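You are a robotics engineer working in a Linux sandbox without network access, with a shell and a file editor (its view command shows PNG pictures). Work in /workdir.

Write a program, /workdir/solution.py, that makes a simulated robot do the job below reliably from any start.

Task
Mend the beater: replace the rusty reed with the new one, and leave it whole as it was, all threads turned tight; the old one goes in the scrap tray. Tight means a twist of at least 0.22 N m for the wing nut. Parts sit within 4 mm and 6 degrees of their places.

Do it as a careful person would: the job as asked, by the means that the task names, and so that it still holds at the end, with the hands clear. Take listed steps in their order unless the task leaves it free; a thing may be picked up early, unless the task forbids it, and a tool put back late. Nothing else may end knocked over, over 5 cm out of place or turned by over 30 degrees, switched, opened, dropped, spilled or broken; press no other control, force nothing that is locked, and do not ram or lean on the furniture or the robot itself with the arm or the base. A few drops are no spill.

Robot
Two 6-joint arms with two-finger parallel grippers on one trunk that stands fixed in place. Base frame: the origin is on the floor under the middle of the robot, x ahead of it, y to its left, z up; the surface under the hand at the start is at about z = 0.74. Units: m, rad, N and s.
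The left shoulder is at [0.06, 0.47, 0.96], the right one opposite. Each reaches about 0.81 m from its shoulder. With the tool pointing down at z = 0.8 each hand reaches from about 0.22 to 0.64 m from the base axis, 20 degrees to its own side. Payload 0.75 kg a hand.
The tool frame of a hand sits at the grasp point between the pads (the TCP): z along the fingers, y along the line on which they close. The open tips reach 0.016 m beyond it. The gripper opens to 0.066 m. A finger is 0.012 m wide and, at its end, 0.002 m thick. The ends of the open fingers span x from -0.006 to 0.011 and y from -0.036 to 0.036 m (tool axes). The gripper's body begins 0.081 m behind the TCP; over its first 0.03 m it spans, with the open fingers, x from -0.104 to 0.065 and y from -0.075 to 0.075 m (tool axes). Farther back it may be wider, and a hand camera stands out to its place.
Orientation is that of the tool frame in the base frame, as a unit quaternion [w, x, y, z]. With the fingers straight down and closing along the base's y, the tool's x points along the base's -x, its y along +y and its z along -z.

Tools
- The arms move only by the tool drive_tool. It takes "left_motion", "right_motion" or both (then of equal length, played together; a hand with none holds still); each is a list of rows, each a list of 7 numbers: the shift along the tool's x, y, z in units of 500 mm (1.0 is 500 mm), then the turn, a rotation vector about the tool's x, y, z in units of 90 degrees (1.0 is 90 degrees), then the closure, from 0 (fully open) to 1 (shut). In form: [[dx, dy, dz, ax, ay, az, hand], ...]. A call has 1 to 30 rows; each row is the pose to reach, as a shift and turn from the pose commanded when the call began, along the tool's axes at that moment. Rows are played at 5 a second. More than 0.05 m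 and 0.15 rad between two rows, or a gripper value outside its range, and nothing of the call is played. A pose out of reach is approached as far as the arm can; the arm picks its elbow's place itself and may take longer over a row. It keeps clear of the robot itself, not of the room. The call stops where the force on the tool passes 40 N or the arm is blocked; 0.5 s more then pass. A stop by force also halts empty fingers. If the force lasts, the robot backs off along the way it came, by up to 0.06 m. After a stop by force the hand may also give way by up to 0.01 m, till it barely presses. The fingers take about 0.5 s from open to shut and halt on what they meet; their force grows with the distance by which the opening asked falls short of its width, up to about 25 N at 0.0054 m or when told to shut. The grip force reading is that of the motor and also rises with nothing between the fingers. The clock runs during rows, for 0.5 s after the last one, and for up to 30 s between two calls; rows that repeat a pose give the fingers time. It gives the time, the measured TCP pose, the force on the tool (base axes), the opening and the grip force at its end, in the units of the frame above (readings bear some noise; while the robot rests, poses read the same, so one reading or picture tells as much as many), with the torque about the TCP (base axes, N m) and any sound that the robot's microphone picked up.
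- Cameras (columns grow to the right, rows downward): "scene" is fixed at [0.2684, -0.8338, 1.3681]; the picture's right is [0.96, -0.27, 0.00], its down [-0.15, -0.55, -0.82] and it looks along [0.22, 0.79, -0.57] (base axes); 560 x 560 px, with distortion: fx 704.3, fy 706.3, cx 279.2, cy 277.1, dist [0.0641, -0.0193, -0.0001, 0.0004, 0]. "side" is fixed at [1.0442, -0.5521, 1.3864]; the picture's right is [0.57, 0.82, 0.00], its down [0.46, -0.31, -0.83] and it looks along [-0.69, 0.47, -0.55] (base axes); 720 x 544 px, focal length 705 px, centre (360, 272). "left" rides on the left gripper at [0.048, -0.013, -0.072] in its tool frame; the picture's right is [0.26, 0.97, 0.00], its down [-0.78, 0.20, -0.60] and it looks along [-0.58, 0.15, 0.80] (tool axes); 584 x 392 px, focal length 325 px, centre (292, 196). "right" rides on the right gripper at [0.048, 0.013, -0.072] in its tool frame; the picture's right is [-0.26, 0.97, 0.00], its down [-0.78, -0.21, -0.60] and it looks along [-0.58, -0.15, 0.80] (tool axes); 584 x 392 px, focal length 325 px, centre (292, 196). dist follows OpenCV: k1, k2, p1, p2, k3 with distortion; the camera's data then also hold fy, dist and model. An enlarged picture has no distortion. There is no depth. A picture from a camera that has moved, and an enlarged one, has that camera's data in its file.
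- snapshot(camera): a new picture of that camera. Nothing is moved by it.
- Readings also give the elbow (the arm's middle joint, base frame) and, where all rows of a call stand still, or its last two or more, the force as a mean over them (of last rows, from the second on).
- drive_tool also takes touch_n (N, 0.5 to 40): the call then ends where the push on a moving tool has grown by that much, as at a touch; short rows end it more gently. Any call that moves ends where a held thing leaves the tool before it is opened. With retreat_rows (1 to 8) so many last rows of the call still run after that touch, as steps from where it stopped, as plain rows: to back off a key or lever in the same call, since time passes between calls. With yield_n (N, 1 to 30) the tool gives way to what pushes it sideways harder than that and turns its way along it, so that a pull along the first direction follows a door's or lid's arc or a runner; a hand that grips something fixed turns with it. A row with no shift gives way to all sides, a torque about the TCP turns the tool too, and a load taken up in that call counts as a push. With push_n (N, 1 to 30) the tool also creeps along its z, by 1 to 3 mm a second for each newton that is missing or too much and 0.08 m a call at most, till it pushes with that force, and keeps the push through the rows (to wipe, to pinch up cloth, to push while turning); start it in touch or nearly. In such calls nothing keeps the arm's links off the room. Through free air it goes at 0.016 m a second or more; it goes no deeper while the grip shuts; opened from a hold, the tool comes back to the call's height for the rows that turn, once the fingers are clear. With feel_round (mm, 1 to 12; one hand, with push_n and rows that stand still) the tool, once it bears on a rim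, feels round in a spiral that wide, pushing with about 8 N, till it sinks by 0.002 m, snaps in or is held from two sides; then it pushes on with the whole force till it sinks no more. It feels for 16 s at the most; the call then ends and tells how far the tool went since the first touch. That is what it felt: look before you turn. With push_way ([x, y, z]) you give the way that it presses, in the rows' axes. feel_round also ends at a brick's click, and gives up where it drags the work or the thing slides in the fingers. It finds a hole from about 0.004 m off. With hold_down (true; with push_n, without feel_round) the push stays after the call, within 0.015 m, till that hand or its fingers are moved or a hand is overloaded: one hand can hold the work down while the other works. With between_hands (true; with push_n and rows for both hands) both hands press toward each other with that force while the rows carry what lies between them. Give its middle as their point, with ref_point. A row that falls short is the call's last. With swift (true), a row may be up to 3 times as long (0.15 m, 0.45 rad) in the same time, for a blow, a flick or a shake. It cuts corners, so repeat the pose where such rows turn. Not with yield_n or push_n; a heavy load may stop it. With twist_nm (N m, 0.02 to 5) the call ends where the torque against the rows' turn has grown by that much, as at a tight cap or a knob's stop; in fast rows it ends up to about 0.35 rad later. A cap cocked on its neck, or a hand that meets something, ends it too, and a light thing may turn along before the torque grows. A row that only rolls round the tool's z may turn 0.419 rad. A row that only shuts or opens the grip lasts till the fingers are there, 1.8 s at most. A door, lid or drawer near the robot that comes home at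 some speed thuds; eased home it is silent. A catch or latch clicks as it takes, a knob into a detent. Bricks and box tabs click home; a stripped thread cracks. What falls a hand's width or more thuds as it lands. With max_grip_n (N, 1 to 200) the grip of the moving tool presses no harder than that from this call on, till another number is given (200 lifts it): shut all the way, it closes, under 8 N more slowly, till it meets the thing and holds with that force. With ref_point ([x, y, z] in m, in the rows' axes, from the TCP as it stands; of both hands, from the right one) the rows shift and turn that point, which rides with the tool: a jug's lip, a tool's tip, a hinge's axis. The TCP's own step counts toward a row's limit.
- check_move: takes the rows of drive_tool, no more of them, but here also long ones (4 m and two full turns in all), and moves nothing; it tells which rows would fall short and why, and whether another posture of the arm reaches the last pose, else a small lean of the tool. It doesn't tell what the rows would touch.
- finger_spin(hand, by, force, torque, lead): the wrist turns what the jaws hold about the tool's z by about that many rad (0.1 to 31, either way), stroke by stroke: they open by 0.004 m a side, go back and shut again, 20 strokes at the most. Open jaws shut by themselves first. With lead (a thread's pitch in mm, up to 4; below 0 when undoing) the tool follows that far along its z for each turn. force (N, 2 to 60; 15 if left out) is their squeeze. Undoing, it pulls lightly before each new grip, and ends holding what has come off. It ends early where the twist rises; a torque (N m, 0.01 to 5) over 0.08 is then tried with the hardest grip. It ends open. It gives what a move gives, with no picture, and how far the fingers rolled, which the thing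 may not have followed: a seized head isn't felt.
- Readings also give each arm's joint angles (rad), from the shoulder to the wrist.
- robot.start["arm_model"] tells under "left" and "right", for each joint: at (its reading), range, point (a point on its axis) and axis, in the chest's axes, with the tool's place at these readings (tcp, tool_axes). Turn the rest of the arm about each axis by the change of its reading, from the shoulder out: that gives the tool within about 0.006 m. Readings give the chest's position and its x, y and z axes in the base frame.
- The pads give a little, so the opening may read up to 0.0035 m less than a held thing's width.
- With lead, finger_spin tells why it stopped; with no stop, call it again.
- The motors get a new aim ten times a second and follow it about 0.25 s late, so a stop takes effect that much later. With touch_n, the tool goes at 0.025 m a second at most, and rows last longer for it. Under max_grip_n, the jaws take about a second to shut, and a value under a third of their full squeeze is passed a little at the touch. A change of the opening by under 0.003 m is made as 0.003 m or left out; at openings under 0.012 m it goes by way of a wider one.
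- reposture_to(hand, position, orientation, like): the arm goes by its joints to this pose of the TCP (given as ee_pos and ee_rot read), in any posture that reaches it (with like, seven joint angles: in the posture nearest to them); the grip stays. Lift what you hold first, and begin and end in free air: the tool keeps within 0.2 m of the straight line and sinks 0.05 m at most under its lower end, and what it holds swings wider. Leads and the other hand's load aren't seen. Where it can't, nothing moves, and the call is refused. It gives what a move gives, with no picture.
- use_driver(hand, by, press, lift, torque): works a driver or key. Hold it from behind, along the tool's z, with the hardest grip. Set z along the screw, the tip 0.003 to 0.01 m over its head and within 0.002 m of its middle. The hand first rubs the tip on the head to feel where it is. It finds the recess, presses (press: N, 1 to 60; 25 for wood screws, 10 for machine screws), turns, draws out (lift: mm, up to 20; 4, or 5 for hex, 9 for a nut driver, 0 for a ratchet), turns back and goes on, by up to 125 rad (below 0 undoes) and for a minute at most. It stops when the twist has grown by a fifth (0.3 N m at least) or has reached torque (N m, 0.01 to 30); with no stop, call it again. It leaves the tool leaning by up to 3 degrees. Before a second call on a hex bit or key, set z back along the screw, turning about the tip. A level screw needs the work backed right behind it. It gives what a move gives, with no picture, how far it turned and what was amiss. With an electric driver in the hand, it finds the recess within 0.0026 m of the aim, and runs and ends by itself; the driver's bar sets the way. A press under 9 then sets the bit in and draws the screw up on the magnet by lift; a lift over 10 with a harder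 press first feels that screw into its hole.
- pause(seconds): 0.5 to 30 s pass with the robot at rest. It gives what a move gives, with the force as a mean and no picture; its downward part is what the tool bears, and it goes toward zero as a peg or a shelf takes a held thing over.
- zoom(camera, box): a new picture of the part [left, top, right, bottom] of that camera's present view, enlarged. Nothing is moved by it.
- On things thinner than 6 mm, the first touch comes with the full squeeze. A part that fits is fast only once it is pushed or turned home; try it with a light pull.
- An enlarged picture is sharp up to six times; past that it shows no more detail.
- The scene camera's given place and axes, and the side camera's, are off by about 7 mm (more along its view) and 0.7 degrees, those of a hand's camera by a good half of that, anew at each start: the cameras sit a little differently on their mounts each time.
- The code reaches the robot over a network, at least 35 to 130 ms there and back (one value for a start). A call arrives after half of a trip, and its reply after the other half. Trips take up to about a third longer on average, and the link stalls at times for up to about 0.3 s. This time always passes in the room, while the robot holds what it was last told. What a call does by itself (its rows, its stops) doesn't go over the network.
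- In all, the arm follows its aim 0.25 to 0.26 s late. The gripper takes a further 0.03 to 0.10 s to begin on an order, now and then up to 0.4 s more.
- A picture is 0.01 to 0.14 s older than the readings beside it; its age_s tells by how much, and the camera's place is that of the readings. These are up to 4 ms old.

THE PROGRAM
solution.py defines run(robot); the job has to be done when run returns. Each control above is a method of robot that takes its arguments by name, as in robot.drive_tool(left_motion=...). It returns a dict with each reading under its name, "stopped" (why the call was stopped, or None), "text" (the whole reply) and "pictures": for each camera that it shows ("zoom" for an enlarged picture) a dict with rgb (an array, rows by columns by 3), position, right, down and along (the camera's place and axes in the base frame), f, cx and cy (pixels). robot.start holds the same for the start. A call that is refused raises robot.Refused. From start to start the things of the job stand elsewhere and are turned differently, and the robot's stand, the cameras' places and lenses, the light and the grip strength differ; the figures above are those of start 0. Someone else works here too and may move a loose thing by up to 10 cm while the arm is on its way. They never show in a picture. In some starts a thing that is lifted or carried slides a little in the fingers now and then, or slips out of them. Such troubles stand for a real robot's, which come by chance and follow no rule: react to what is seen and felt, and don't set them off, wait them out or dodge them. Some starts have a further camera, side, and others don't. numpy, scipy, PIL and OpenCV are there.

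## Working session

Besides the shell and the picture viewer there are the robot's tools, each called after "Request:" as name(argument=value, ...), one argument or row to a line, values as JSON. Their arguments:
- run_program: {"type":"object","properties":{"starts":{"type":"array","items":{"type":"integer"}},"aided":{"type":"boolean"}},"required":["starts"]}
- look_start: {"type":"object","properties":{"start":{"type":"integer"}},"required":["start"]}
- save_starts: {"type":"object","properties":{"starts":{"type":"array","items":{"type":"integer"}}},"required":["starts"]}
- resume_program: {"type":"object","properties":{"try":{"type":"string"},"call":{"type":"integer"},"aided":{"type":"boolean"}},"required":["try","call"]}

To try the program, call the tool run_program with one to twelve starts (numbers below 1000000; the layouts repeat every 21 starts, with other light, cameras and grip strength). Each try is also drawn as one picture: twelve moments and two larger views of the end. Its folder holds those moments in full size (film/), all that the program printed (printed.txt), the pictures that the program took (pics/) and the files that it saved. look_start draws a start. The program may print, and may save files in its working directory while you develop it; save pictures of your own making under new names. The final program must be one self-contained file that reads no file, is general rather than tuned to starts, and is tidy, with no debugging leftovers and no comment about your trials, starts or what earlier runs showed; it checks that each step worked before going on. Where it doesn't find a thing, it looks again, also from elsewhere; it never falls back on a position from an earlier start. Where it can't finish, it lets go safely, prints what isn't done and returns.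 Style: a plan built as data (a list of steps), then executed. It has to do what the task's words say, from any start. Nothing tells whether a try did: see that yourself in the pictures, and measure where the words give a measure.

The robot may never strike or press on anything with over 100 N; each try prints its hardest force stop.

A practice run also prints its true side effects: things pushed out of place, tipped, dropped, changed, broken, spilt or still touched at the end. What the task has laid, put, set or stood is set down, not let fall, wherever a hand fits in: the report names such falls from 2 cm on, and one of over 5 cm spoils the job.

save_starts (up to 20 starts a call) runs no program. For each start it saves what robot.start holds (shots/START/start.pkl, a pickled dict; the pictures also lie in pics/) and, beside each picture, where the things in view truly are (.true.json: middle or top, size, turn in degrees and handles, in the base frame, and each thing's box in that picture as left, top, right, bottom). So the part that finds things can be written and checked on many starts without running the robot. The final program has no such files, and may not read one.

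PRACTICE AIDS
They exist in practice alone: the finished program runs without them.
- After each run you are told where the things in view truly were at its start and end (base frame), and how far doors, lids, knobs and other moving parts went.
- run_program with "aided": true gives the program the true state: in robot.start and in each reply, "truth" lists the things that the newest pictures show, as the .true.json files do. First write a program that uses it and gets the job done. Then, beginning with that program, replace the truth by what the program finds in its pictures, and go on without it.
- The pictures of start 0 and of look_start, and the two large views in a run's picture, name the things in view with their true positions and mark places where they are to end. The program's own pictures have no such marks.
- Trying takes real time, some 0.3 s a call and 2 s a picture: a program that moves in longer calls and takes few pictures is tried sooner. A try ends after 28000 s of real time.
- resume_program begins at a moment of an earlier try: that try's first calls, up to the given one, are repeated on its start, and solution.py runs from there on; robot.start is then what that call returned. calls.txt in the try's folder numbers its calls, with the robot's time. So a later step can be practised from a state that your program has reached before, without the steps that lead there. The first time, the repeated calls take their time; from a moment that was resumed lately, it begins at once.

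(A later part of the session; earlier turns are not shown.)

```bash
cd /workdir; cat src/i_job.py src/z_run.py
```

```text
# ---------------------------------------------------------------- the job

INF = np.inf
PITCH, TIGHT = 0.001, 0.36
MOVED, NUDGED = doubts(22, yaw=7), doubts(5, yaw=2)
SLID = np.array([6 * MM, 0.7 * MM, 9 * MM, 2 * DEG, 6 * DEG, 2 * DEG])


class Job(Planner):
    """The steps. Each can be begun again after trouble, and goes on from what is then known."""

    def __init__(self, robot):
        super().__init__(robot)
        self.home, self.astray = None, set()

    # ---- looking

    def survey(self):
        """Find the beater, and learn from views of it how each arm and camera truly stand."""
        middle = flat(0.46, 0, TABLE_HEIGHT, 0)
        for arm in self.arms:
            arm.synchronise()
        if not self.search(self.lenses[self.scene], self.frame, middle, 0.4):
            self.find(self.frame, middle, 0.4)
        self.keep_out = [(NEIGHBOURS, pose(self.frame.pose[:3, 3]))]
        for arm in sorted(self.arms, key=lambda arm: -abs(arm.pose[1, 3])):
            self.rest(arm)
        for arm in self.arms:
            shown = 0
            for heading, slope, distance in ((-80, 35, 0.36), (-20, 40, 0.36), (-150, 25, 0.32), (90, 12, 0.32)):
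                points = corners([self.frame, self.cap])[np.r_[:32, -8:0]]
                if self.go_to_look(arm, points, heading * DEG * arm.sign, slope * DEG, distance):
                    view = self.view(arm.camera)
                    self.see(view, arm.fingers)
                    if self.see_again(view, self.frame, MOVED, need=0.82):
                        self.mat.add(view)
                        shown += 1
            self.rest(arm)
            if shown < 2:
                raise Trouble(f"the {arm.name} hand's camera does not show the beater")
        view = self.view(self.scene)
        if self.see(view, self.group(self.frame)):
            self.mat.add(view)

    def locate(self, thing, aside):
        """Find a thing that stands beside the beater, and have a hand's camera confirm it."""
        if not thing.found:
            self.find(thing, self.frame.pose @ flat(0, aside, 0, 90 * DEG), 0.3)
        arm = self.left if thing.pose[1, 3] > 0 else self.right
        points, shown = corners(self.group(thing)), 0
        for heading in (-90 * arm.sign, 0):
            if self.go_to_look(arm, points, heading * DEG, 30 * DEG, 0.32):
                view = self.view(arm.camera)
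                shown += self.see_again(view, thing, MOVED)
                self.mat.add(view)
        self.rest(arm)
        if not shown:
            self.mark_found(thing, False)
            raise Trouble(f"the {thing.name} is not where it seemed to be")

    def confirm(self, camera, thing, points=None):
        """Look at a thing that stands; it is trouble if it, or what bears it, has gone or been moved."""
        base = self.base_of(thing)
        was, view = base.pose, self.view(camera, points)
        if not self.see_again(view, base, MOVED):
            self.astray.add(base)
            raise Trouble(f"the {base.name} is not where it was")
        if thing not in self.group(base):
            self.see(view, [thing])
        if norm(gap(was, base.pose) * (1, 1, 1, 0.1, 0.1, 0.1)) > 0.012:
            raise Trouble(f"the {base.name} has been moved")
        return view

    def see_load(self, arm, view):
        """See how the load lies in the hand; the fingers' opening changes where it slides between them."""
        if abs(arm.width - arm.held_width) > 0.0007:
            arm.load.loosen(SLID, FINGER_TIP)
            arm.held_width = arm.width
        return self.see_again(view, arm.load, SLID, FINGER_TIP)

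    # ---- taking and leaving

    def reach_for(self, arm, thing, grasp):
        """Bring the open hand round a thing, looking on the way."""
        self.rest(self.other(arm))
        self.travel(arm, arm.hoisted(thing.pose @ grasp, 0.08))
        arm.opening = self.handling(thing).opening
        self.confirm(arm.camera, thing)
        self.check(arm, arm.line(raised(thing.pose @ grasp, 0.024), speed=0.07))
        self.confirm(arm.camera, thing)
        self.check(arm, arm.line(thing.pose @ grasp, speed=0.03))
        self.confirm(arm.camera, thing)
        arm.settle(thing.pose @ grasp, [FINGER_TIP], 1.3, 1.6, 1.5, 5)

    def shut_on(self, arm, thing):
        """Grip a thing and take it over."""
        width = self.handling(thing).width
        arm.grip(max(width - 0.012, 0), 4)
        if not -0.007 < arm.width - width < 0.002:
            raise Trouble(f"the {arm.name} hand did not get hold of the {thing.name}")
        thing.hang_on(arm)
        thing.loosen(np.r_[0.3 * MM, 1 * MM, 0.3 * MM, 0.7 * DEG, 0.7 * DEG, 0.7 * DEG], FINGER_TIP)
        arm.load, arm.held_width = thing, arm.width

    def lift_out(self, arm, thing, grasp):
        """Take a thing out of its seat or off the mat, and see how it lies in the hand."""
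        base = self.base_of(thing)
        self.reach_for(arm, thing, grasp)
        way = self.ways_out(thing, thing.pose)
        self.shut_on(arm, thing)
        self.raise_load(arm, way, base)

    def raise_load(self, arm, way, base):
        self.check(arm, arm.line(*[place @ inv(way[0]) @ arm.pose for place in way[1:]], speed=0.03))
        view = self.view(arm.camera)
        if base is not arm.load:
            base.loosen(doubts(1, yaw=0.4))
            self.see(view, self.group(base))
        arm.load.loosen(doubts(0.7, 0.7, 1.5, 1.5), FINGER_TIP)
        self.see_load(arm, view)

    def let_go(self, arm, parent):
        """Open the hand; the thing then stands level on the table or in the frame."""
        thing, arm.load = arm.load, None
        arm.grip(self.handling(thing).opening, 3)
        thing.hang_on(parent)
        thing.loosen(doubts(1.5, 10, 5, 1.5))
        height = self.seat(thing)[2, 3] if parent is self.frame else 0
        thing.pin(flat(*thing.value[:2, 3], height, yaw_of(thing.value)), doubts(INF, 0, 0, INF))

    def withdraw(self, arm):
        self.check(arm, arm.line(raised(arm.pose, 0.025), arm.hoisted(arm.pose, 0.06), speed=0.06))

    def lay(self, arm, place):
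        """Set the load down on the mat."""
        thing = arm.load
        self.travel(arm, raised(place, 0.03) @ inv(thing.value))
        self.see_load(arm, self.view(arm.camera))
        self.check(arm, arm.line(raised(place, 0.006) @ inv(thing.value), speed=0.04))
        self.check(arm, arm.line(raised(place, -0.0015) @ inv(thing.value), speed=0.015, free=False))
        self.let_go(arm, self.table)
        self.withdraw(arm)
        self.confirm(arm.camera, thing)

    # ---- the beater as a whole

    def slide(self, place):
        """Take the beater by its cap and slide it over the mat to a place; it is too heavy to be lifted."""
        choice = self.slide_choice(place)
        if choice is None:
            raise Trouble("there is no free way for the beater")
        _, arm, grasp, via = choice
        self.reach_for(arm, self.frame, grasp)
        self.home = self.frame.pose if self.home is None else self.home
        self.shut_on(arm, self.frame)
        grasp = inv(self.frame.value)
        for stop in (via, place):
            for _ in range(4):
                if not arm.line(raised(stop @ grasp, 0.003), speed=0.03, free=False):
                    break
        arm.line(raised(arm.pose, gap(arm.pose, place @ grasp)[2]), free=False)
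        self.let_go(arm, self.table)
        self.frame.loosen(doubts(3, yaw=1.5))
        self.withdraw(arm)
        self.confirm(arm.camera, self.frame)
        if norm(gap(self.frame.pose, place) * (1, 1, 0, 0, 0, 0.15)) > 0.02:
            raise Trouble("the beater did not get to its place")

    def fetch_beater(self):
        self.mat.add_under(self.frame)
        place = self.work_place()
        if place is not None:
            self.slide(place)

    def return_beater(self):
        if self.home is not None:
            self.slide(self.home)

    # ---- the nuts

    @staticmethod
    def turning_grasps(nut):
        """The hand keeps the height at which it holds the free nut, wherever that is on its thread."""
        return [raised(grasp, max(THREAD_TOP - 0.001 - nut.value[2, 3], 0)) for grasp, _ in FOR_NUT.grasps]

    def reach_to_turn(self, nut, way):
        """Bring a hand round a nut on its stud so that the wrist can roll this way; gives the arm."""
        choice = self.choose(nut, self.ways_out(nut, raised(nut.pose, 0.004)))
        if choice is None:
            raise Trouble(f"no arm reaches the {nut.name}")
        arm = choice[1]
        self.reach_for(arm, nut, min(self.turning_grasps(nut), key=lambda g: abs(way * arm.solve(nut.pose @ g)[5] + 0.5)))
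        return arm

    def stroke(self, arm, nut, way, pace=0.4, **options):
        """Grip the nut and turn it by up to half a turn; gives why the robot stopped, if it did."""
        start, aims = arm.joints[5], arm.rolled(way * min(np.pi, 2.0 - way * arm.joints[5]), pace)
        stopped = arm.drive([arm.aim] * 3 + aims, FOR_NUT.width - 0.009, **options)
        angle = arm.joints[5] - start
        nut.value = raised(nut.value, -angle / (2 * np.pi) * PITCH) @ turned(-Z * angle)
        return stopped

    def wind_back(self, arm, way):
        """Open the hand and roll it back to the nut's other wings."""
        self.check(arm, arm.drive([arm.aim] * 2 + arm.rolled(-way * np.pi), FOR_NUT.opening))

    def recentre(self, arm, nut):
        """Look at the nut between the open fingers and set the hand on it again."""
        self.frame.loosen(doubts(1, yaw=0.3))
        nut.loosen(doubts(0, 0.1, 0, 4))
        self.confirm(arm.camera, nut)
        grasp = min(self.turning_grasps(nut), key=lambda g: norm(gap(arm.pose, nut.pose @ g)))
        arm.settle(nut.pose @ grasp, [FINGER_TIP], 1.2, 1.5, 2, 4)

    def unscrew(self, side):
        nut = self.nuts[side]
        if nut.parent is self.frame:
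            arm = self.reach_to_turn(nut, -1)
            for count in itertools.count(1):
                self.check(arm, self.stroke(arm, nut, -1))
                if nut.value[2, 3] > THREAD_TOP + 0.4 * PITCH:
                    break
                self.wind_back(arm, -1)
                if count % 3 == 1:
                    self.recentre(arm, nut)
            way = self.ways_out(nut, nut.pose)
            self.shut_on(arm, nut)
            self.raise_load(arm, way, self.frame)
        if nut.parent in self.arms:
            cap_choice = self.spot(self.cap, list(self.nuts.values()))
            choice = self.spot(nut, reserved=[(FOR_CAP.space, cap_choice[3])] if cap_choice else [])
            if choice is None:
                raise Trouble(f"there is no free place for the {nut.name}")
            self.lay(choice[1], choice[3])

    # ---- the cap and the reeds

    def remove_cap(self):
        choice = self.spot(self.cap)
        if choice is None:
            raise Trouble("there is no free place for the cap")
        _, arm, grasp, place = choice
        if self.cap.parent is self.frame:
            self.lift_out(arm, self.cap, grasp)
        self.lay(arm, place)

    def scrap_reed(self):
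        reed = self.old_reed
        for _ in range(2):
            choice = self.scrap_place()
            if choice is None:
                raise Trouble("no arm can take the rusty reed to the tray")
            _, arm, grasp, place, path = choice
            if reed.parent is not arm:
                self.lift_out(arm, reed, grasp)
        self.travel(arm, raised(place, 0.04) @ inv(reed.value))
        was = self.tray.pose
        self.see_load(arm, self.confirm(arm.camera, self.tray))
        onto = self.tray.pose @ inv(was)
        self.check(arm, arm.line(raised(onto @ place, 0.008) @ inv(reed.value), speed=0.04))
        self.check(arm, arm.line(onto @ place @ inv(reed.value), speed=0.015, free=False))
        path = [onto @ stop @ inv(reed.value) for stop in path]
        arm.drive([arm.aim] * 6, np.linspace(0.018, FULL_OPENING, 6))
        arm.load = None
        reed.hang_on(self.tray)
        reed.found = False
        self.check(arm, arm.line(*path, speed=0.03, free=False))
        self.withdraw(arm)
        self.view(arm.camera)

    # ---- fitting

    def post_watcher(self, arm, points, last):
        """The cameras that watch the load go to its last pose: its own hand's, and the other's from the side."""
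        other, room = self.other(arm), arm.body(arm.solve(last @ inv(arm.load.value)))
        posted = self.go_to_look(other, points, yaw_of(self.frame.pose) - 40 * DEG * other.sign, 60 * DEG, 0.24, room)
        other.loosen(np.r_[np.zeros(6), 3 * SLACK, np.zeros(6)])
        return [arm.camera] + [other.camera] * posted

    def watch(self, arm, cameras, points):
        """See how the load lies to the frame; either may have been nudged."""
        self.frame.loosen(doubts(0.5, yaw=0.2))
        arm.load.loosen(doubts(0.2, 0.3, 0.4, 0.3), FINGER_TIP)
        frame_shown = load_shown = False
        for camera in cameras:
            view = self.view(camera, None if camera is arm.camera else points)
            shown = self.see_again(view, self.frame, NUDGED, need=0.78)
            frame_shown |= shown
            load_shown |= (shown or camera is arm.camera) and self.see_load(arm, view)
        if not frame_shown:
            self.astray.add(self.frame)
        if not (frame_shown and load_shown):
            raise Trouble(f"the {(arm.load if frame_shown else self.frame).name} does not show")

    def misfit(self, thing, goal, keys):
        """By how much a thing's key points miss their places at a goal on the frame."""
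        return at(inv(self.frame.pose) @ thing.pose, keys) - at(goal, keys)

    def align(self, arm, goal, keys, cameras, across, free):
        """Look and correct until the load's key points are within so many mm of a goal on the frame."""
        thing, points = arm.load, self.round_keys(goal, keys)
        for attempt in range(4):
            self.watch(arm, cameras, points)
            miss = self.misfit(thing, goal, keys) / MM
            if np.hypot(*miss.T[:2]).max() < across * (1.3 + 0.15 * attempt) and np.abs(miss[:, 2]).max() < 2:
                if attempt or not free:
                    break
            target = self.frame.pose @ goal @ inv(thing.value)
            if free:
                self.check(arm, arm.approach(target, at(thing.value, keys), across))
            else:
                arm.settle(target, at(thing.value, keys), across, 2.0, 1.5, 4)
        print("   aligned", self.link.robot.n, self.misfit(thing, goal, keys).ravel() / MM)

    def round_keys(self, place, keys):
        """Points a little above and below the key points of a part at a place on the frame."""
        return at(self.frame.pose @ place, np.concatenate([keys + Z * 0.025, keys - Z * 0.05]))

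    def insert(self, arm, seat, keys, entries):
        """Lower the load into its seat on the frame, aligning it just above each entry (height, mm to spare)."""
        thing = arm.load
        points = np.concatenate([self.round_keys(raised(seat, height), keys) for height, _ in entries])
        cameras = self.post_watcher(arm, points, self.frame.pose @ seat)

        def lower(height, **options):
            return arm.line(self.frame.pose @ raised(seat, height) @ inv(thing.value), **options)

        for entry, across in entries:
            for attempt in range(9):
                aside = pose(turn(Z * 2.4 * attempt) @ X * 0.3 * MM * np.sqrt(max(attempt - 1, 0)))
                self.check(arm, lower(entry + 0.005, speed=0.025))
                self.align(arm, aside @ raised(seat, entry + 0.003), keys, cameras, across, entry == entries[0][0])
                arm.line(raised(arm.pose, -0.003 - min(entry + 0.001, 0.008)), speed=0.012, free=False)
                self.watch(arm, cameras, self.round_keys(raised(seat, entry), keys))
                print("   down", self.link.robot.n, self.misfit(thing, seat, keys).ravel() / MM)
                if self.misfit(thing, seat, keys)[:, 2].max() < entry - 0.003:
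                    break
            else:
                raise Trouble(f"the {thing.name} does not go in")
        lower(-0.001, speed=0.02, free=False)
        return cameras, self.round_keys(seat, keys)

    def fit(self, arm, seat, keys, entries):
        """Put the load into its seat, let go, and see that it sits there."""
        thing, way = arm.load, self.ways_out(arm.load, self.frame.pose @ seat)
        self.travel(arm, way[-1] @ inv(thing.value))
        self.watch(arm, [arm.camera], None)
        way = self.ways_out(thing, self.frame.pose @ seat)
        self.check(arm, arm.line(*[place @ inv(thing.value) for place in way[:0:-1]], speed=0.04))
        cameras, points = self.insert(arm, seat, keys, entries)
        self.let_go(arm, self.frame)
        self.withdraw(arm)
        thing.loosen(doubts(0.5, 3, 1.5, 0.3))
        for camera in cameras:
            self.confirm(camera, thing, None if camera is arm.camera else points)
        print("   sits", self.misfit(thing, seat, keys) / MM)
        if np.abs(self.misfit(thing, seat, keys)).max() > 0.003:
            raise Trouble(f"the {thing.name} does not sit in its place")

    def take_for_frame(self, part):
        """Pick a part up so that it can be put on the frame; gives the arm and the seat."""
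        for _ in range(2):
            choice = self.seat_for(part)
            if choice is None:
                raise Trouble(f"no arm can take the {part.name} to the frame")
            _, arm, grasp, seat = choice
            if part.parent is not arm:
                self.lift_out(arm, part, grasp)
        return arm, seat

    def fit_reed(self):
        self.fit(*self.take_for_frame(self.new_reed), np.array([0.114 * Y, -0.114 * Y]), [(0.081, 0.9), (0.0125, 1.6)])

    def fit_cap(self):
        self.fit(*self.take_for_frame(self.cap), np.array([STUD_SPAN * Y, -STUD_SPAN * Y]), [(0.036, 0.8)])

    def fit_nut(self, side):
        self.fit(*self.take_for_frame(self.nuts[side]), np.zeros((1, 3)), [(STUD_TOP - THREAD_TOP, 0.7)])

    def tighten(self, side):
        nut = self.nuts[side]
        arm = self.reach_to_turn(nut, 1)
        for count in range(1, 20):
            near = nut.value[2, 3] < NUT_SEAT + 1.2 * PITCH
            stopped = self.stroke(arm, nut, 1, 0.125 if near else 0.4, twist_nm=TIGHT)
            r = self.link.reply
            print("   stroke", self.link.robot.n, round(nut.value[2, 3] / MM, 2), r[arm.name + "_torque"], r[arm.name + "_force"], arm.width, tr(self.link.robot, "wing nut"), r.get("heard"))
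            if stopped:
                break
            self.wind_back(arm, 1)
            if count % 3 == 1:
                self.recentre(arm, nut)
        arm.grip(FOR_NUT.opening, 3)
        self.withdraw(arm)


PLAN = [("find the beater", Job.survey),
        ("find the new reed", lambda job: job.locate(job.block, -0.22)),
        ("find the scrap tray", lambda job: job.locate(job.tray, 0.27)),
        ("bring the beater within reach", Job.fetch_beater),
        ("take off the right nut", lambda job: job.unscrew("right")),
        ("take off the left nut", lambda job: job.unscrew("left")),
        ("take off the cap", Job.remove_cap),
        ("lay the rusty reed in the tray", Job.scrap_reed),
        ("set the new reed in the frame", Job.fit_reed),
        ("put the cap back", Job.fit_cap),
        ("put the right nut on its stud", lambda job: job.fit_nut("right")),
        ("tighten the right nut", lambda job: job.tighten("right")),
        ("put the left nut on its stud", lambda job: job.fit_nut("left")),
        ("tighten the left nut", lambda job: job.tighten("left")),
        ("put the beater back in its place", Job.return_beater)]
```

```bash
cd /workdir; cat src/a_geom.py src/b_shapes.py src/c_belief.py
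```

```text
import functools
import itertools

import cv2
import numpy as np
from scipy.linalg import block_diag
from scipy.spatial import ConvexHull
from scipy.spatial.transform import Rotation

MM = 1e-3
DEG = np.pi / 180
X, Y, Z = np.eye(3)


class Trouble(Exception):
    """A step did not work."""


# ---------------------------------------------------------------- poses

def turn(vector):
    return cv2.Rodrigues(np.array(vector, float))[0]


def turn_of(matrix):
    return Rotation.from_matrix(matrix[:3, :3]).as_rotvec()


def pose(place=(0, 0, 0), axes=None):
    result = np.eye(4)
    result[:3, 3] = place
    if axes is not None:
        result[:3, :3] = axes
    return result


def turned(vector):
    return pose(axes=turn(vector))


def flat(x, y, z, yaw):
    return pose((x, y, z), turn(Z * yaw))


def inv(p):
    return pose(-p[:3, :3].T @ p[:3, 3], p[:3, :3].T)


def at(p, points):
    return np.asarray(points, float) @ p[:3, :3].T + p[:3, 3]


def nudged(p, step):
    """The pose shifted by step[:3] and turned about its own origin by step[3:] (outer axes)."""
    return pose(p[:3, 3] + step[:3], turn(step[3:]) @ p[:3, :3])


def gap(a, b):
    """The step that takes pose a to pose b."""
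    return np.r_[b[:3, 3] - a[:3, 3], turn_of(b[:3, :3] @ a[:3, :3].T)]


def raised(p, height):
    return pose(Z * height) @ p


def yaw_of(p):
    return np.arctan2(p[1, 0], p[0, 0])


def tilt_of(p):
    return np.arccos(np.clip(p[2, 2], -1, 1))


def wrapped(angle, period=2 * np.pi):
    return (angle + period / 2) % period - period / 2


def norm(v):
    return float(np.linalg.norm(v))


def unit(v):
    return v / np.maximum(np.linalg.norm(v, axis=-1, keepdims=True), 1e-12)


def doubts(across=0.0, up=0.0, tilt=0.0, yaw=0.0):
    """Standard deviations of a pose, from mm and degrees."""
    return np.array([across * MM, across * MM, up * MM, tilt * DEG, tilt * DEG, yaw * DEG])


# ---------------------------------------------------------------- shapes

class Part:
    """A convex piece: its planes, dots along its edges and, if it has a colour to be known by, those edges."""

    def __init__(self, corners, colour=None, rounding=0.0):
        self.corners = np.asarray(corners, float) * MM
        self.colour, self.rounding = colour, rounding * MM
        hull = ConvexHull(self.corners)
        self.planes = np.unique(hull.equations.round(6), axis=0)
        edges = []
        for i, others in enumerate(hull.neighbors):
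            for j in others:
                n1, n2 = hull.equations[i, :3], hull.equations[j, :3]
                if i < j and n1 @ n2 < 0.999:
                    a, b = set(hull.simplices[i]) & set(hull.simplices[j])
                    edges.append([self.corners[a], self.corners[b], n1, n2])
        self.edges = np.reshape(edges if colour else [], (-1, 4, 3))
        dots = np.concatenate([np.linspace(a, b, min(int(norm(b - a) / 0.018), 20) + 2) for a, b, _, _ in edges])
        self.dots = dots[np.unique((dots / 0.004).round(), axis=0, return_index=True)[1]]


class Solids:
    """Shapes at their poses, gathered to measure the room round them."""

    def __init__(self, solids):
        parts = [(part, where, back) for shape, where in solids for back in [inv(where)] for part in shape]
        self.planes = np.concatenate([part.planes @ back for part, _, back in parts])
        self.firsts = np.cumsum([0] + [len(part.planes) for part, _, _ in parts[:-1]])
        self.dots = np.concatenate([at(where, part.dots) for part, where, _ in parts])
        self.low, self.high = self.dots.min(axis=0) - 0.04, self.dots.max(axis=0) + 0.04

    def distance(self, points):
        heights = self.planes[:, :3] @ points.T + self.planes[:, 3:]
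        return np.maximum.reduceat(heights, self.firsts).min(initial=0.04)

    def room(self, other):
        """At least so far apart are the two; below zero they overlap."""
        return min(a.distance(b.dots[np.all((b.dots > a.low) & (b.dots < a.high), axis=1)])
                   for a, b in ((self, other), (other, self)))


def box(xs, ys, zs, colour=None, rounding=0.0):
    """A box from its spans in mm; a single number stands for plus and minus that much."""
    spans = [(-s, s) if np.isscalar(s) else s for s in (xs, ys, zs)]
    return Part(list(itertools.product(*spans)), colour, rounding)


def rod(radius, y, zs, colour):
    angles = np.linspace(0, 2 * np.pi, 20, endpoint=False)
    return Part([(radius * np.cos(a), y + radius * np.sin(a), z) for a in angles for z in zs], colour)


def bar(low, high, colour):
    """One of a reed's two long bars, with its chamfers."""
    outline = [(6, low + 2), (6, high - 2), (4, high), (4, low)]
    return Part([(s * x, y, z) for x, z in outline for s in (-1, 1) for y in (-114, 114)], colour)


def reed_shape(colour):
    return [bar(0, 14, colour), bar(76, 90, colour), box(2, 112, (14, 76))]


def wing(side):
    outline = [(6, 3), (11.7, 3), (20, 11.5), (20, 18.1), (17.3, 20.9), (12.1, 20.9), (6, 11.7)]
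    return Part([(x, side * y, z) for y, z in outline for x in (-1.9, 1.9)], "metal", 0.4)


def leaflet(foot, ys):
    return Part([(foot + x, y, z) for x, z in ((0, 0), (195, 275), (350, 275), (350, 0)) for y in ys])


def finger(side):
    """A finger in the tool's frame, with the hand shut."""
    def blade(*sections):
        return [(x, side * y, z) for xs, ys, z in sections for x in xs for y in ys]
    tip, middle = ((-1.4, 8.6), (-0.4, 1.1), 15.4), ((-15.2, 16.4), (3.2, 18.9), -25)
    return [Part(blade(tip, middle), "dark"), Part(blade(middle, ((-24, 26), (3, 27), -42), ((-24, 26), (3, 27), -70)))]


# The things of the job have their origin under their middle, y along their length and z up.
FRAME = [box(45, 150.2, (0, 16.3), "wood", 1.8),
         box(17, 116, (16, 42.5), "wood", 0.6),
         box(17, (116, 142), (16, 111), "wood", 0.8),
         box(17, (-142, -116), (16, 111), "wood", 0.8),
         rod(3, 129, (111, 147), "metal"), rod(3, -129, (111, 147), "metal")]
CAP = [box(17, 146, (0, 24), "wood", 0.5)]
NUT = [rod(7.3, 0, (0, 11), "metal"), wing(1), wing(-1)]
BLOCK = [box(28, 70, (0, 10), "wood", 1), box(18.5, 70, (10, 28), "wood", 0.6)]
TRAY = [box(62.5, 135, (0, 25), "grey", 1)]

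PALM = [box(25, 76, (-100, -72)), box(45, 38, (-215, -81)), box((-105, 66), 26, (-150, -81)),
        box((30, 68), 34, (-100, -62))]
LINKS = {1: [box((-35, 85), 45, (0, 335))], 2: [box(35, 40, (-30, 325))]}

# Room that the arms leave alone, from the table's top: the table and the robot's own stand, and,
# from where the beater is found, the leaflets that lean back behind it and the other work beyond the tray.
FURNITURE = [box((100, 1200), 1000, (-100, 0)), box((-250, 175), 620, (0, 97)), box((-250, -70), 70, (0, 800))]
NEIGHBOURS = [leaflet(105, (-400, 175)), leaflet(180, (175, 900)),
              box((-100, 300), (437, 900), (0, 140)), box((-260, 300), (415, 900), (0, 25))]


# ---------------------------------------------------------------- what is known, and how well

class Belief:
    """One Gaussian over the errors of all poses: arms, cameras and things."""

    def __init__(self):
        self.things, self.cov = [], np.zeros((0, 0))

    def add(self, thing, doubt):
        thing.slot = slice(len(self.cov), len(self.cov) + len(doubt))
        self.cov = block_diag(self.cov, np.diag(np.square(doubt)))
        self.things.append(thing)

    def state(self):
        return [thing.value for thing in self.things], self.cov.copy()

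    def restore(self, state, step=None):
        """Go back to an earlier state, and on from it by a step."""
        for thing, value in zip(self.things, state[0]):
            thing.value = value if step is None else thing.stepped(value, step[thing.slot])
        self.cov = state[1].copy()

    def measure(self, rates, change, doubt):
        """Take in that what changes with the errors at these rates has to change by so much."""
        gain = self.cov @ rates.T @ np.linalg.inv(rates @ self.cov @ rates.T + np.diag(np.square(doubt) + 1e-14))
        self.restore((self.state()[0], self.cov - gain @ rates @ self.cov), gain @ change)


class Thing:
    """A shape at an uncertain pose (its value) on the parent that carries it."""

    def __init__(self, belief, name, shape=(), parent=None, value=np.eye(4), doubt=np.zeros(6)):
        self.belief, self.name, self.shape, self.parent, self.value = belief, name, shape, parent, value
        self.found = True
        belief.add(self, doubt)

    stepped = staticmethod(nudged)

    @property
    def pose(self):
        return self.parent.pose @ self.value if self.parent else self.value

    def own_rates(self):
        axes = self.parent.pose[:3, :3] if self.parent else np.eye(3)
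        return np.block([[axes, np.cross(self.pose[:3, 3], axes.T).T], [0 * axes, axes]])

    def rates(self):
        """How it shifts (taken at the base's origin) and turns with each error."""
        rates = self.parent.rates() if self.parent else np.zeros((6, len(self.belief.cov)))
        rates[:, self.slot] = self.own_rates()
        return rates

    def rates_from(self, other):
        """The same as seen from another thing, with the shift taken at its own origin."""
        rates = self.rates() - other.rates()
        rates[:3] -= np.cross(self.pose[:3, 3], rates[3:].T).T
        return rates

    def spread_from(self, other):
        rates = self.rates_from(other)
        return np.sqrt(np.abs(np.diag(rates @ self.belief.cov @ rates.T)))

    def hang_on(self, parent):
        """From now on it rides with this parent."""
        rates, value = self.rates(), inv(parent.pose) @ self.pose
        self.parent, self.value = parent, value
        change = np.eye(len(self.belief.cov))
        change[self.slot] = np.linalg.solve(self.own_rates(), rates - parent.rates())
        self.belief.cov = change @ self.belief.cov @ change.T

    def loosen(self, doubt, pivot=None):
        """It may have shifted and turned by so much, about its origin or a point of its parent."""
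        root = np.diag(doubt)
        if pivot is not None:
            root[:3] += np.cross(root[3:].T, self.value[:3, 3] - pivot).T
        self.belief.cov[self.slot, self.slot] += root @ root.T

    def loosen_along_z(self, doubt):
        shift = np.r_[self.value[:3, 2] * doubt, 0, 0, 0]
        self.belief.cov[self.slot, self.slot] += np.outer(shift, shift)

    def place(self, value, doubt, parent=None):
        """Forget where it was: it is now at this pose on its parent."""
        self.parent, self.value = parent or self.parent, value
        self.belief.cov[self.slot] = self.belief.cov[:, self.slot] = 0
        self.loosen(doubt)

    def pin(self, value, doubt):
        """Take it as measured that it is at this pose on its parent; inf leaves a direction open."""
        known = np.isfinite(doubt)
        self.belief.measure(np.eye(len(self.belief.cov))[self.slot][known], gap(self.value, value)[known], doubt[known])

    def solids(self):
        return [(self.shape, self.pose)] if self.shape and self.found else []

    def rides_on(self, other):
        return self is other or bool(self.parent and self.parent.rides_on(other))
```

```bash
cd /workdir; cat src/e_arm.py src/f_bench.py
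```

```text
# ---------------------------------------------------------------- the arms

UPPER_ARM, FOREARM, HAND_LENGTH = np.array([0.0595, 0, 0.3]), 0.3, 0.2
JOINT_AXES = np.array([Z, Y, Y, Z, Y, Z])
JOINT_RANGE = np.array([(-1.7, 1.7), (-1.2, 1.17), (0.55, 2.7), (-1.9, 1.9), (0.3, 2.12), (-2.92, 2.92)])
WEIGHTS = {1: ((0.02, 0, 0.2), 8.0), 2: ((0, 0, 0.15), 7.0), 5: ((0.01, 0, 0.09), 6.0)}    # link: where, N
DROOP = np.array([0, 20, 9, 0, 0, 0]) * 1e-3            # rad by which the joints rest beyond their aim,
DRAG = np.array([1.6, 13, 6, 2.8, 2.5, 4]) * 1e-3       # by which they trail it,
JERK = np.array([1.2, 3, 3.5, 2, 2.5, 2.5]) * 1e-3      # and by which a small step of theirs comes out amiss
RUN_UP = np.array([7, 10, 12, 10, 10, 10]) * 1e-3       # rad that they must move to come to rest alike each time
SLACK = np.array([0.8, 1, 1.2, 2.5, 2, 1.5]) * 1e-3     # rad of the readings' error that change with posture
ROLL = np.eye(6)[5]
WRIST_REACH, FULL_OPENING = 0.59, 0.066
FINGER_TIP = np.array([3.6, 0, 15.4]) * MM
DOWN = turned(Y * np.pi)


def links(q):
    """The frames after each of the six joints, and the tool's, from the shoulder."""
    frames, here = [], np.eye(4)
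    for angle, axis, reach in zip(q, JOINT_AXES, (0 * Z, 0 * Z, UPPER_ARM, FOREARM * Z, 0 * Z, 0 * Z)):
        here = here @ pose(reach, turn(axis * angle))
        frames.append(here)
    return np.array(frames + [here @ pose(HAND_LENGTH * Z)])


def joint_rates(frames, point):
    """How a point of the tool shifts, and the tool turns, with each joint."""
    axes = np.einsum("jab,jb->ja", frames[:6, :3, :3], JOINT_AXES)
    return np.r_[np.cross(axes, point - frames[:6, :3, 3]).T, axes.T]


def joints_for(tool):
    """Joint angles for a tool pose seen from the shoulder, elbow up; the arm is straight where it is too far."""
    wrist = tool[:3, 3] - HAND_LENGTH * tool[:3, 2]
    out, upper = np.hypot(*wrist[:2]), norm(UPPER_ARM)
    bend = np.arccos(np.clip((wrist @ wrist - upper ** 2 - FOREARM ** 2) / (2 * upper * FOREARM), -1, 1))
    kink = np.arctan2(UPPER_ARM[0], UPPER_ARM[2])
    lean = np.arctan2(out, wrist[2]) - np.arctan2(FOREARM * np.sin(bend), upper + FOREARM * np.cos(bend))
    q = [np.arctan2(wrist[1], wrist[0]), lean - kink, bend + kink]
    rest = (turn(Z * q[0]) @ turn(Y * (q[1] + q[2]))).T @ tool[:3, :3]
    return np.r_[q, np.arctan2(rest[1, 2], rest[0, 2]), np.arccos(np.clip(rest[2, 2], -1, 1)),
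                 np.arctan2(rest[2, 1], -rest[2, 0])]


def ease_of(q):
    """How far (rad) the joints stay from their limits; below zero they are beyond them."""
    return min((q - JOINT_RANGE[:, 0]).min(), (JOINT_RANGE[:, 1] - q).min())


class Arm(Thing):
    """An arm, as the tool's true pose. Its value: the joint readings' offsets, their slack, and their sag by load."""

    def __init__(self, belief, side, link):
        self.link, self.sign = link, 1 if side == "left" else -1
        self.shoulder = np.array([0.06, 0.47 * self.sign, 0.96])
        foot = Thing(belief, "shoulder", value=pose(self.shoulder), doubt=doubts(1.2, 1.2, 0.15))
        doubt = np.r_[0.024, 0.02, 0.02, 0.06, 0.045, 0.055, SLACK, 0, 0.0012, 0.003, 0.008, 0.008, 0]
        super().__init__(belief, side, PALM, foot, np.zeros(18), doubt)
        usual, rates = links((0.8 * -self.sign, 0.45, 1.2, 0, 1.45, 0)), np.zeros((3, len(belief.cov)))
        rates[:, self.slot][:, :6] = joint_rates(usual, usual[-1, :3, 3])[:3]
        belief.measure(rates, np.zeros(3), np.full(3, 10 * MM))      # the offsets turn the tool more than they shift it
        self.fingers = [Thing(belief, "finger", finger(s), self) for s in (-1, 1)]
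        s = -self.sign
        mount = np.c_[(-0.256 * s, 0.9667, 0), (-0.7757, -0.2054 * s, -0.5967), (-0.5768, -0.1527 * s, 0.8025)]
        mount = pose((0.048, 0.0129 * s, -0.0723), Rotation.from_matrix(mount).as_matrix())
        self.camera = Thing(belief, side + " camera", (), self, mount, doubts(2.4, 2.4, 0.3, 0.3))
        self.camera.loosen_along_z(4.5 * MM)
        self.joints = self.aim = self.cached = self.load = self.held_width = None
        self.offset, self.way, self.opening = DROOP.copy(), np.zeros(6), FULL_OPENING

    stepped = staticmethod(np.add)

    def read(self, reply):
        """Take in the readings."""
        q = np.array(reply[self.name + "_joint angles"])[[0, 1, 3, 4, 5, 6]]
        q *= (-1, 1, 1, -1, 1, -1) if self.name == "left" else 1
        frames = links(q)
        rates = joint_rates(frames, frames[-1, :3, 3])[:3]
        miss = reply[self.name + "_ee_pos"] - self.shoulder - frames[-1, :3, 3]
        q += rates.T @ np.linalg.solve(rates @ rates.T + 0.02 * np.eye(3), miss)
        if self.joints is not None:
            kept = np.exp(-norm((q - self.joints) * (1, 1, 1, 1, 1, 0.1)) / 0.4 - 0.01)
            scale = np.ones(len(self.belief.cov))
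            scale[self.slot][6:12] = kept
            self.belief.cov *= np.outer(scale, scale)
            self.value = self.value * scale[self.slot]
            self.loosen(np.r_[np.zeros(6), SLACK * np.sqrt(1 - kept ** 2), np.zeros(6)])
        self.joints, self.cached = q, None
        self.torques = sum(joint_rates(frames, at(frames[i], where))[2] * -weight * (np.arange(6) <= i)
                           for i, (where, weight) in WEIGHTS.items()) - (0, 6, 2.7, 0, 0, 0)
        self.width = reply[self.name + "_width"]
        for s, thing in zip((-1, 1), self.fingers):
            thing.value = pose(Y * s * self.width / 2)

    @property
    def errors(self):
        return self.value[:6] + self.value[6:12] + self.value[12:] * self.torques

    @property
    def frames(self):
        if self.cached is None or self.cached[0] is not self.value:
            self.cached = self.value, links(self.joints + self.errors)
        return self.parent.pose @ self.cached[1]

    @property
    def pose(self):
        return self.frames[-1]

    def own_rates(self):
        rates = joint_rates(self.frames, np.zeros(3))
        return np.c_[rates, rates, rates * self.torques]

    def solids(self, q=None):
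        frames = self.frames if q is None else self.parent.pose @ links(q + self.errors)
        return [(PALM, frames[-1])] + [(shape, frames[i]) for i, shape in LINKS.items()]

    def finger_solids(self, tool, opening):
        return [(thing.shape, tool @ pose(Y * s * opening / 2)) for s, thing in zip((-1, 1), self.fingers)]

    def body(self, q):
        """The arm with its fingers and its load, as they would be at these readings."""
        solids = self.solids(q)
        move = solids[0][1] @ inv(self.pose)
        riders = [thing for thing in self.belief.things if thing is not self and thing.rides_on(self)]
        return solids + [(shape, move @ where) for thing in riders for shape, where in thing.solids()]

    def solve(self, target):
        """The joint readings at which the tool would truly be at this pose."""
        return joints_for(inv(self.parent.pose) @ target) - self.errors

    def ease(self, target):
        return ease_of(self.solve(target))

    def hoisted(self, target, height):
        """The pose so far above another, drawn in where the arm is too short."""
        target = raised(target, height)
        wrist = at(target, -HAND_LENGTH * Z) - self.shoulder
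        excess = max(np.hypot(*wrist[:2]) - np.sqrt(max(WRIST_REACH ** 2 - wrist[2] ** 2, 0.04)), 0)
        return pose(-excess * unit(wrist * (1, 1, 0))) @ target

    def commanded(self, aim=None):
        return pose(self.shoulder) @ links(self.aim if aim is None else aim)[-1]

    def synchronise(self):
        """Make the commanded pose a known one."""
        self.aim, self.offset = self.joints - DROOP, DROOP.copy()
        x, y, z, w = Rotation.from_matrix(self.commanded()[:3, :3]).as_quat()
        self.link.call("reposture_to", hand=self.name, position=self.commanded()[:3, 3].tolist(),
                       orientation=[float(v) for v in (w, x, y, z)])

    def drive(self, aims, openings=None, **options):
        """Play joint aims, a row each; gives why the robot stopped, if it did."""
        openings = np.broadcast_to(self.opening if openings is None else openings, len(aims))
        for first in range(0, len(aims), 30):
            start, rows, spin = inv(self.commanded()), [], np.zeros(3)
            for aim, opening in zip(aims[first:first + 30], openings[first:]):
                step = start @ self.commanded(aim)
                short = turn_of(step)
                spin = min(short, short - 2 * np.pi * unit(short), key=lambda v: norm(v - spin))
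                rows.append(np.r_[step[:3, 3] / 0.5, spin / (np.pi / 2), 1 - opening / FULL_OPENING].tolist())
                last, self.opening = aim, float(opening)
            stopped = self.link.call("drive_tool", **{self.name + "_motion": rows}, **options)["stopped"]
            self.aim = self.joints - self.offset if stopped else last
            if stopped:
                return stopped
        return None

    def follow(self, path, holds=1, free=True, **options):
        """Lead the joints through readings, aiming past each by what its friction keeps back."""
        aims, here, before = [], self.joints, self.aim
        for q in path:
            moves = np.abs(q - here) > 0.0012
            self.way, here = np.where(moves, np.sign(q - here), self.way), np.where(moves, q, here)
            aim = here - self.offset + DRAG * self.way
            step = gap(self.commanded(before), self.commanded(aim))
            count = int(max(norm(step[:3]) / 0.047, norm(step[3:]) / 0.14)) + 1
            aims += [before + (aim - before) * (i + 1) / count for i in range(count)]
            before = aim
        stopped = self.drive(aims + [before] * holds, **options)
        if free and not stopped:
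            self.offset = self.joints - self.aim + DRAG * self.way
        return stopped

    def line(self, *targets, speed=0.1, **options):
        """Take the tool straight through poses (m/s)."""
        path = []
        for start, target in zip((self.pose,) + targets, targets):
            step = gap(start, target)
            count = int(max(norm(step[:3]) / speed, norm(step[3:]) / min(6 * speed, 0.55)) * 5) + 1
            path += [self.solve(nudged(start, step * (i + 1) / count)) for i in range(count)]
        if any(np.abs(b - a).max() > 0.6 or ease_of(b) < -0.15 for a, b in zip([self.joints] + path, path)):
            raise Trouble(f"the {self.name} arm cannot go straight there")
        return self.follow(path, **options)

    def swing(self, route, speed=0.2):
        """Take the joints straight through these readings."""
        path = []
        for start, end in zip([self.joints] + route, route):
            distance = norm(links(end)[-1, :3, 3] - links(start)[-1, :3, 3])
            count = int(max(distance / speed, np.abs(end - start).max() / 0.6) * 5) + 1
            path += list(np.linspace(start, end, count + 1)[1:])
        self.offset = (self.offset + DROOP) / 2
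        return self.follow(path)

    def rolled(self, angle, pace=0.4):
        """Aims that turn the tool about its own axis, by so many rad a row at most."""
        return list(np.linspace(self.aim, self.aim + ROLL * angle, int(abs(angle) / pace) + 2)[1:])

    def grip(self, opening, rows=1, **options):
        return self.drive([self.aim] * rows, opening, **options)

    def misses(self, target, points):
        """By how much points of the tool and its turn miss a pose, and how that changes with each joint."""
        frames = self.frames
        now = at(frames[-1], points)
        rates = [joint_rates(frames, point) for point in now]
        return (np.r_[(at(target, points) - now).ravel(), gap(frames[-1], target)[3:]],
                np.concatenate([r[:3] for r in rates] + [rates[0][3:]]))

    def settle(self, target, points=((0, 0, 0),), across=0.8, up=1.5, lean=1.0, tries=8):
        """Work the tool's points to within so many mm of their places, by as few joints as will do."""
        allowed = np.r_[np.tile((across, across, up), len(points)) * MM, [lean * DEG] * 3]
        for attempt in range(tries + 1):
            miss, rates = self.misses(target, points)
            miss, rates = miss / allowed, rates / allowed[:, None]
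            if attempt == tries or np.linalg.norm(miss.reshape(-1, 3), axis=1).max() < 1:
                break
            choices = []
            for used in itertools.product((0, 1), repeat=6):
                part = rates * used
                step = np.linalg.solve(part.T @ part + 100 * np.eye(6), part.T @ miss)
                jerk = JERK * np.where(np.sign(step) == self.way, 1, 1.6)
                if any(used) and np.all(np.abs(step[np.flatnonzero(used)]) > 0.0012):
                    choices.append((norm(part @ step - miss) ** 2 + 0.5 * np.sum((part * jerk) ** 2), step))
            if not choices:
                break
            self.follow([self.joints + min(choices, key=lambda c: c[0])[1]])
        return np.linalg.norm(miss.reshape(-1, 3), axis=1).max()

    def approach(self, target, points, across, tries=5):
        """Come down to a pose, the same way again and again, until the tool's points land within so many mm."""
        q = self.solve(target)
        back = self.solve(raised(target, 0.009)) - q
        way = np.where(back > 0, -1, 1)
        back = -way * np.maximum(np.abs(back), RUN_UP)
        aim = q - self.offset + DRAG * way
        for attempt in range(tries):
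            ramp = [aim + back * share for share in (0.8, 0.6, 0.45, 0.3, 0.15, 0, 0)]
            stopped = self.drive([aim + back - 2 * DRAG * way] * 2 + ramp)
            if stopped:
                return stopped
            self.way, self.offset = way, self.joints - aim + DRAG * way
            miss = (at(target, points) - at(self.pose, points)) / MM
            if np.hypot(*miss.T[:2]).max() < across * (1 + 0.1 * attempt) and np.abs(miss[:, 2]).max() < 1.6:
                break
            aim = aim + (q - self.joints) * (0.7 if attempt else 1)
        return None


class Link:
    """The robot, with both arms kept up to date from each of its replies."""

    def __init__(self, robot, belief):
        self.robot, self.reply = robot, robot.start
        self.arms = [Arm(belief, side, self) for side in ("left", "right")]
        for arm in self.arms:
            arm.read(robot.start)

    def call(self, tool, **arguments):
        reply = getattr(self.robot, tool)(**arguments)
        if "left_ee_pos" in reply:
            self.reply = reply
            for arm in self.arms:
                arm.read(reply)
        return reply


# ---------------------------------------------------------------- the bench and how it is watched

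TABLE_HEIGHT = 0.74
CAP_SEAT, REED_SEAT, BLOCK_SEAT = pose(Z * 0.111), pose(Z * 0.030), pose(Z * 0.010)
STUD_SPAN, STUD_TOP, THREAD_TOP, NUT_SEAT = 0.129, 0.147, 0.141, 0.135
CELL, MAP_CORNER, MAP_SIZE = 0.005, np.array([0.1, -0.6]), (140, 240)


def corners(things):
    return np.concatenate([at(thing.pose, part.corners) for thing in things for part in thing.shape])


class Mat:
    """A map of where the bare mat has been seen."""

    cells = np.dstack([np.moveaxis(np.indices(MAP_SIZE), 0, 2) * CELL + MAP_CORNER, np.full(MAP_SIZE, TABLE_HEIGHT)])

    def __init__(self):
        self.bare = np.zeros(MAP_SIZE, np.uint8)

    def add(self, view):
        colours = view.read(view.pixels(self.cells), cv2.GaussianBlur(view.rgb, (0, 0), 1.2))
        green = (likeness("mat", colours) > 0.7) & (colours[..., 1] > 35)
        self.bare |= cv2.morphologyEx(green.astype(np.uint8), cv2.MORPH_OPEN, np.ones((3, 3)))

    def add_under(self, thing):
        own = at(inv(thing.pose), self.cells)[..., :2]
        self.bare |= np.all(np.abs(own) < thing.shape[0].corners[:, :2].max(axis=0) + 0.012, axis=2)

    def margins(self, shape, places):
        """How far inside the mat a shape stays at each of these poses."""
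        bare = cv2.morphologyEx(self.bare, cv2.MORPH_CLOSE, np.ones((3, 3)))
        depth = cv2.distanceTransform(np.pad(bare, 1), cv2.DIST_L2, 5)[1:-1, 1:-1] * CELL
        dots, places = np.concatenate([part.dots for part in shape]), np.array(places)
        points = dots @ places[:, :2, :3].transpose(0, 2, 1) + places[:, None, :2, 3]
        cells = np.clip(((points - MAP_CORNER) / CELL).round().astype(int), 0, np.array(MAP_SIZE) - 1)
        return depth[cells[..., 0], cells[..., 1]].min(axis=1)


class Bench:
    """The arms, the cameras and the things of the job."""

    def __init__(self, robot):
        self.belief = belief = Belief()
        self.link, self.mat = Link(robot, belief), Mat()
        self.arms = self.left, self.right = self.link.arms
        picture = robot.start["pictures"]["scene"]
        axes = Rotation.from_matrix(np.c_[picture["right"], picture["down"], picture["along"]]).as_matrix()
        self.scene = Thing(belief, "scene camera", value=pose(picture["position"], axes), doubt=doubts(5, 5, 0.5, 0.5))
        self.scene.loosen_along_z(9 * MM)
        self.lenses = {camera: View(robot.start["pictures"][camera.name.split()[0]], camera)
                       for camera in (self.scene, self.left.camera, self.right.camera)}
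        self.table = Thing(belief, "table", value=pose(Z * TABLE_HEIGHT), doubt=doubts(up=1.5))
        self.frame = Thing(belief, "beater", FRAME, self.table)
        self.cap = Thing(belief, "cap", CAP, self.frame, CAP_SEAT, doubts(0.1))
        self.nuts = {name: Thing(belief, name + " nut", NUT, self.frame, pose((0, s * STUD_SPAN, NUT_SEAT)), doubts(yaw=3))
                     for name, s in (("left", 1), ("right", -1))}
        self.old_reed = Thing(belief, "rusty reed", reed_shape("dark"), self.frame, REED_SEAT, doubts(0.3))
        self.block = Thing(belief, "reed block", BLOCK, self.table)
        self.new_reed = Thing(belief, "new reed", reed_shape("blue"), self.block, BLOCK_SEAT, doubts(0.7, 0.3, 0.3, 0.3))
        self.tray = Thing(belief, "scrap tray", TRAY, self.table)
        for thing in (self.frame, self.block, self.tray):
            self.mark_found(thing, False)

    def mark_found(self, thing, found):
        for other in self.belief.things:
            if other.rides_on(thing):
                other.found = found

    def base_of(self, thing):
        """What stands on the table, or is held, and bears a thing."""
        return thing if thing.parent is self.table or thing.parent in self.arms else self.base_of(thing.parent)

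    def group(self, thing):
        """What is looked for to tell where a thing is."""
        if thing is self.frame:
            return [thing] + [self.cap] * (self.cap.parent is thing)
        if thing is self.block:
            return [self.new_reed] * (self.new_reed.parent is thing) + [thing]
        return [thing]

    def view(self, camera, points=None):
        """A new picture; with points, enlarged round them as far as that shows more."""
        name, lens = camera.name.split()[0], self.lenses[camera]
        if points is not None:
            pixels = np.clip(lens.pixels(points), 0, lens.size)
            scale = lens.focal[0] / np.linalg.norm(points - camera.pose[:3, 3], axis=1).mean()
            times = min((lens.size / (np.ptp(pixels, axis=0) + 0.03 * scale)).min(), 3000 / scale, 6)
            if times > 1.25:
                half = lens.size / times / 2
                middle = np.clip((pixels.min(axis=0) + pixels.max(axis=0)) / 2, half, lens.size - half)
                window = [int(v) for v in np.r_[middle - half, middle + half].round()]
                return View(self.link.call("zoom", camera=name, box=window)["pictures"]["zoom"], camera)
        return View(self.link.call("snapshot", camera=name)["pictures"][name], camera)

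    def see(self, view, things, need=0.6, least=15):
        """Take in what the view tells of things that belong together; gives whether they showed."""
        if sum(Marks(view, thing).count for thing in things) < least:
            return False
        sighting = sight(view, things)
        good = sighting.count >= least and sighting.share >= need and sighting.surprise < 45
        if good:
            self.belief.restore(sighting.state)
        return good

    def see_again(self, view, thing, doubt, pivot=None, need=0.6):
        """The same for a thing that may have been moved by about so much since it was last seen."""
        before, things = self.belief.state(), self.group(thing)
        if sum(Marks(view, thing).count for thing in things) < 15:
            return False
        fits = []
        for share in (0, 0.2, 1):
            self.belief.restore(before)
            thing.loosen(share * doubt, pivot)
            fits.append((sight(view, things), self.belief.state()))
        best = max(fit.score for fit, _ in fits)
        self.belief.restore(next(state for fit, state in fits if fit.score + 0.08 * fit.count + 3 > best))
        if self.see(view, things, need):
            return True
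        self.belief.restore(before)
        return False

    def look(self, camera, *things, points=None):
        """Take a picture of things, or of points on them; gives whether all of them showed."""
        view = self.view(camera, corners(things) if points is None else points)
        return all([self.see(view, self.group(thing)) for thing in things])

    def search(self, view, thing, near, reach):
        """Look for a thing that stands on the table, outward from a pose."""
        before, was_found = self.belief.state(), thing.found
        self.mark_found(thing, True)

        def tried(place, doubt):
            self.belief.restore(before)
            thing.place(flat(*place[:2, 3], 0, yaw_of(place)), doubt, self.table)
            if not view.inside(view.pixels(thing.pose[:3, 3]), -40):
                return None
            sighting = sight(view, self.group(thing))
            self.belief.restore(sighting.state)
            sighting.place = thing.pose
            whole = view.inside(view.pixels(corners([thing]))).mean() > 0.45 and thing.pose[0, 3] > 0.2
            return sighting if whole and sighting.count > 40 and sighting.share > 0.4 else None

        step, best = 0.06 if thing.shape is NUT else 0.12, None
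        places = itertools.product(np.arange(-4, 5) * step, np.arange(-4, 5) * step, np.array([0, 40, -40, 90]) * DEG)
        for x, y, yaw in sorted(places, key=lambda p: np.hypot(*p[:2]) + 0.12 * abs(p[2])):
            if np.hypot(x, y) <= reach and 0.2 < near[0, 3] + x < 0.7 and not (best and best.share > 0.8):
                sighting = tried(pose((x, y, 0)) @ near @ turned(Z * yaw), doubts(0.37 * step / MM, yaw=14))
                again = sighting and tried(sighting.place, doubts(0.12 * step / MM, yaw=4))
                best = max(filter(None, (best, sighting, again)), key=lambda s: s.score, default=None)
        found = best is not None and best.share > 0.62
        self.belief.restore(best.state if found else before)
        self.mark_found(thing, was_found or found)
        return found
```

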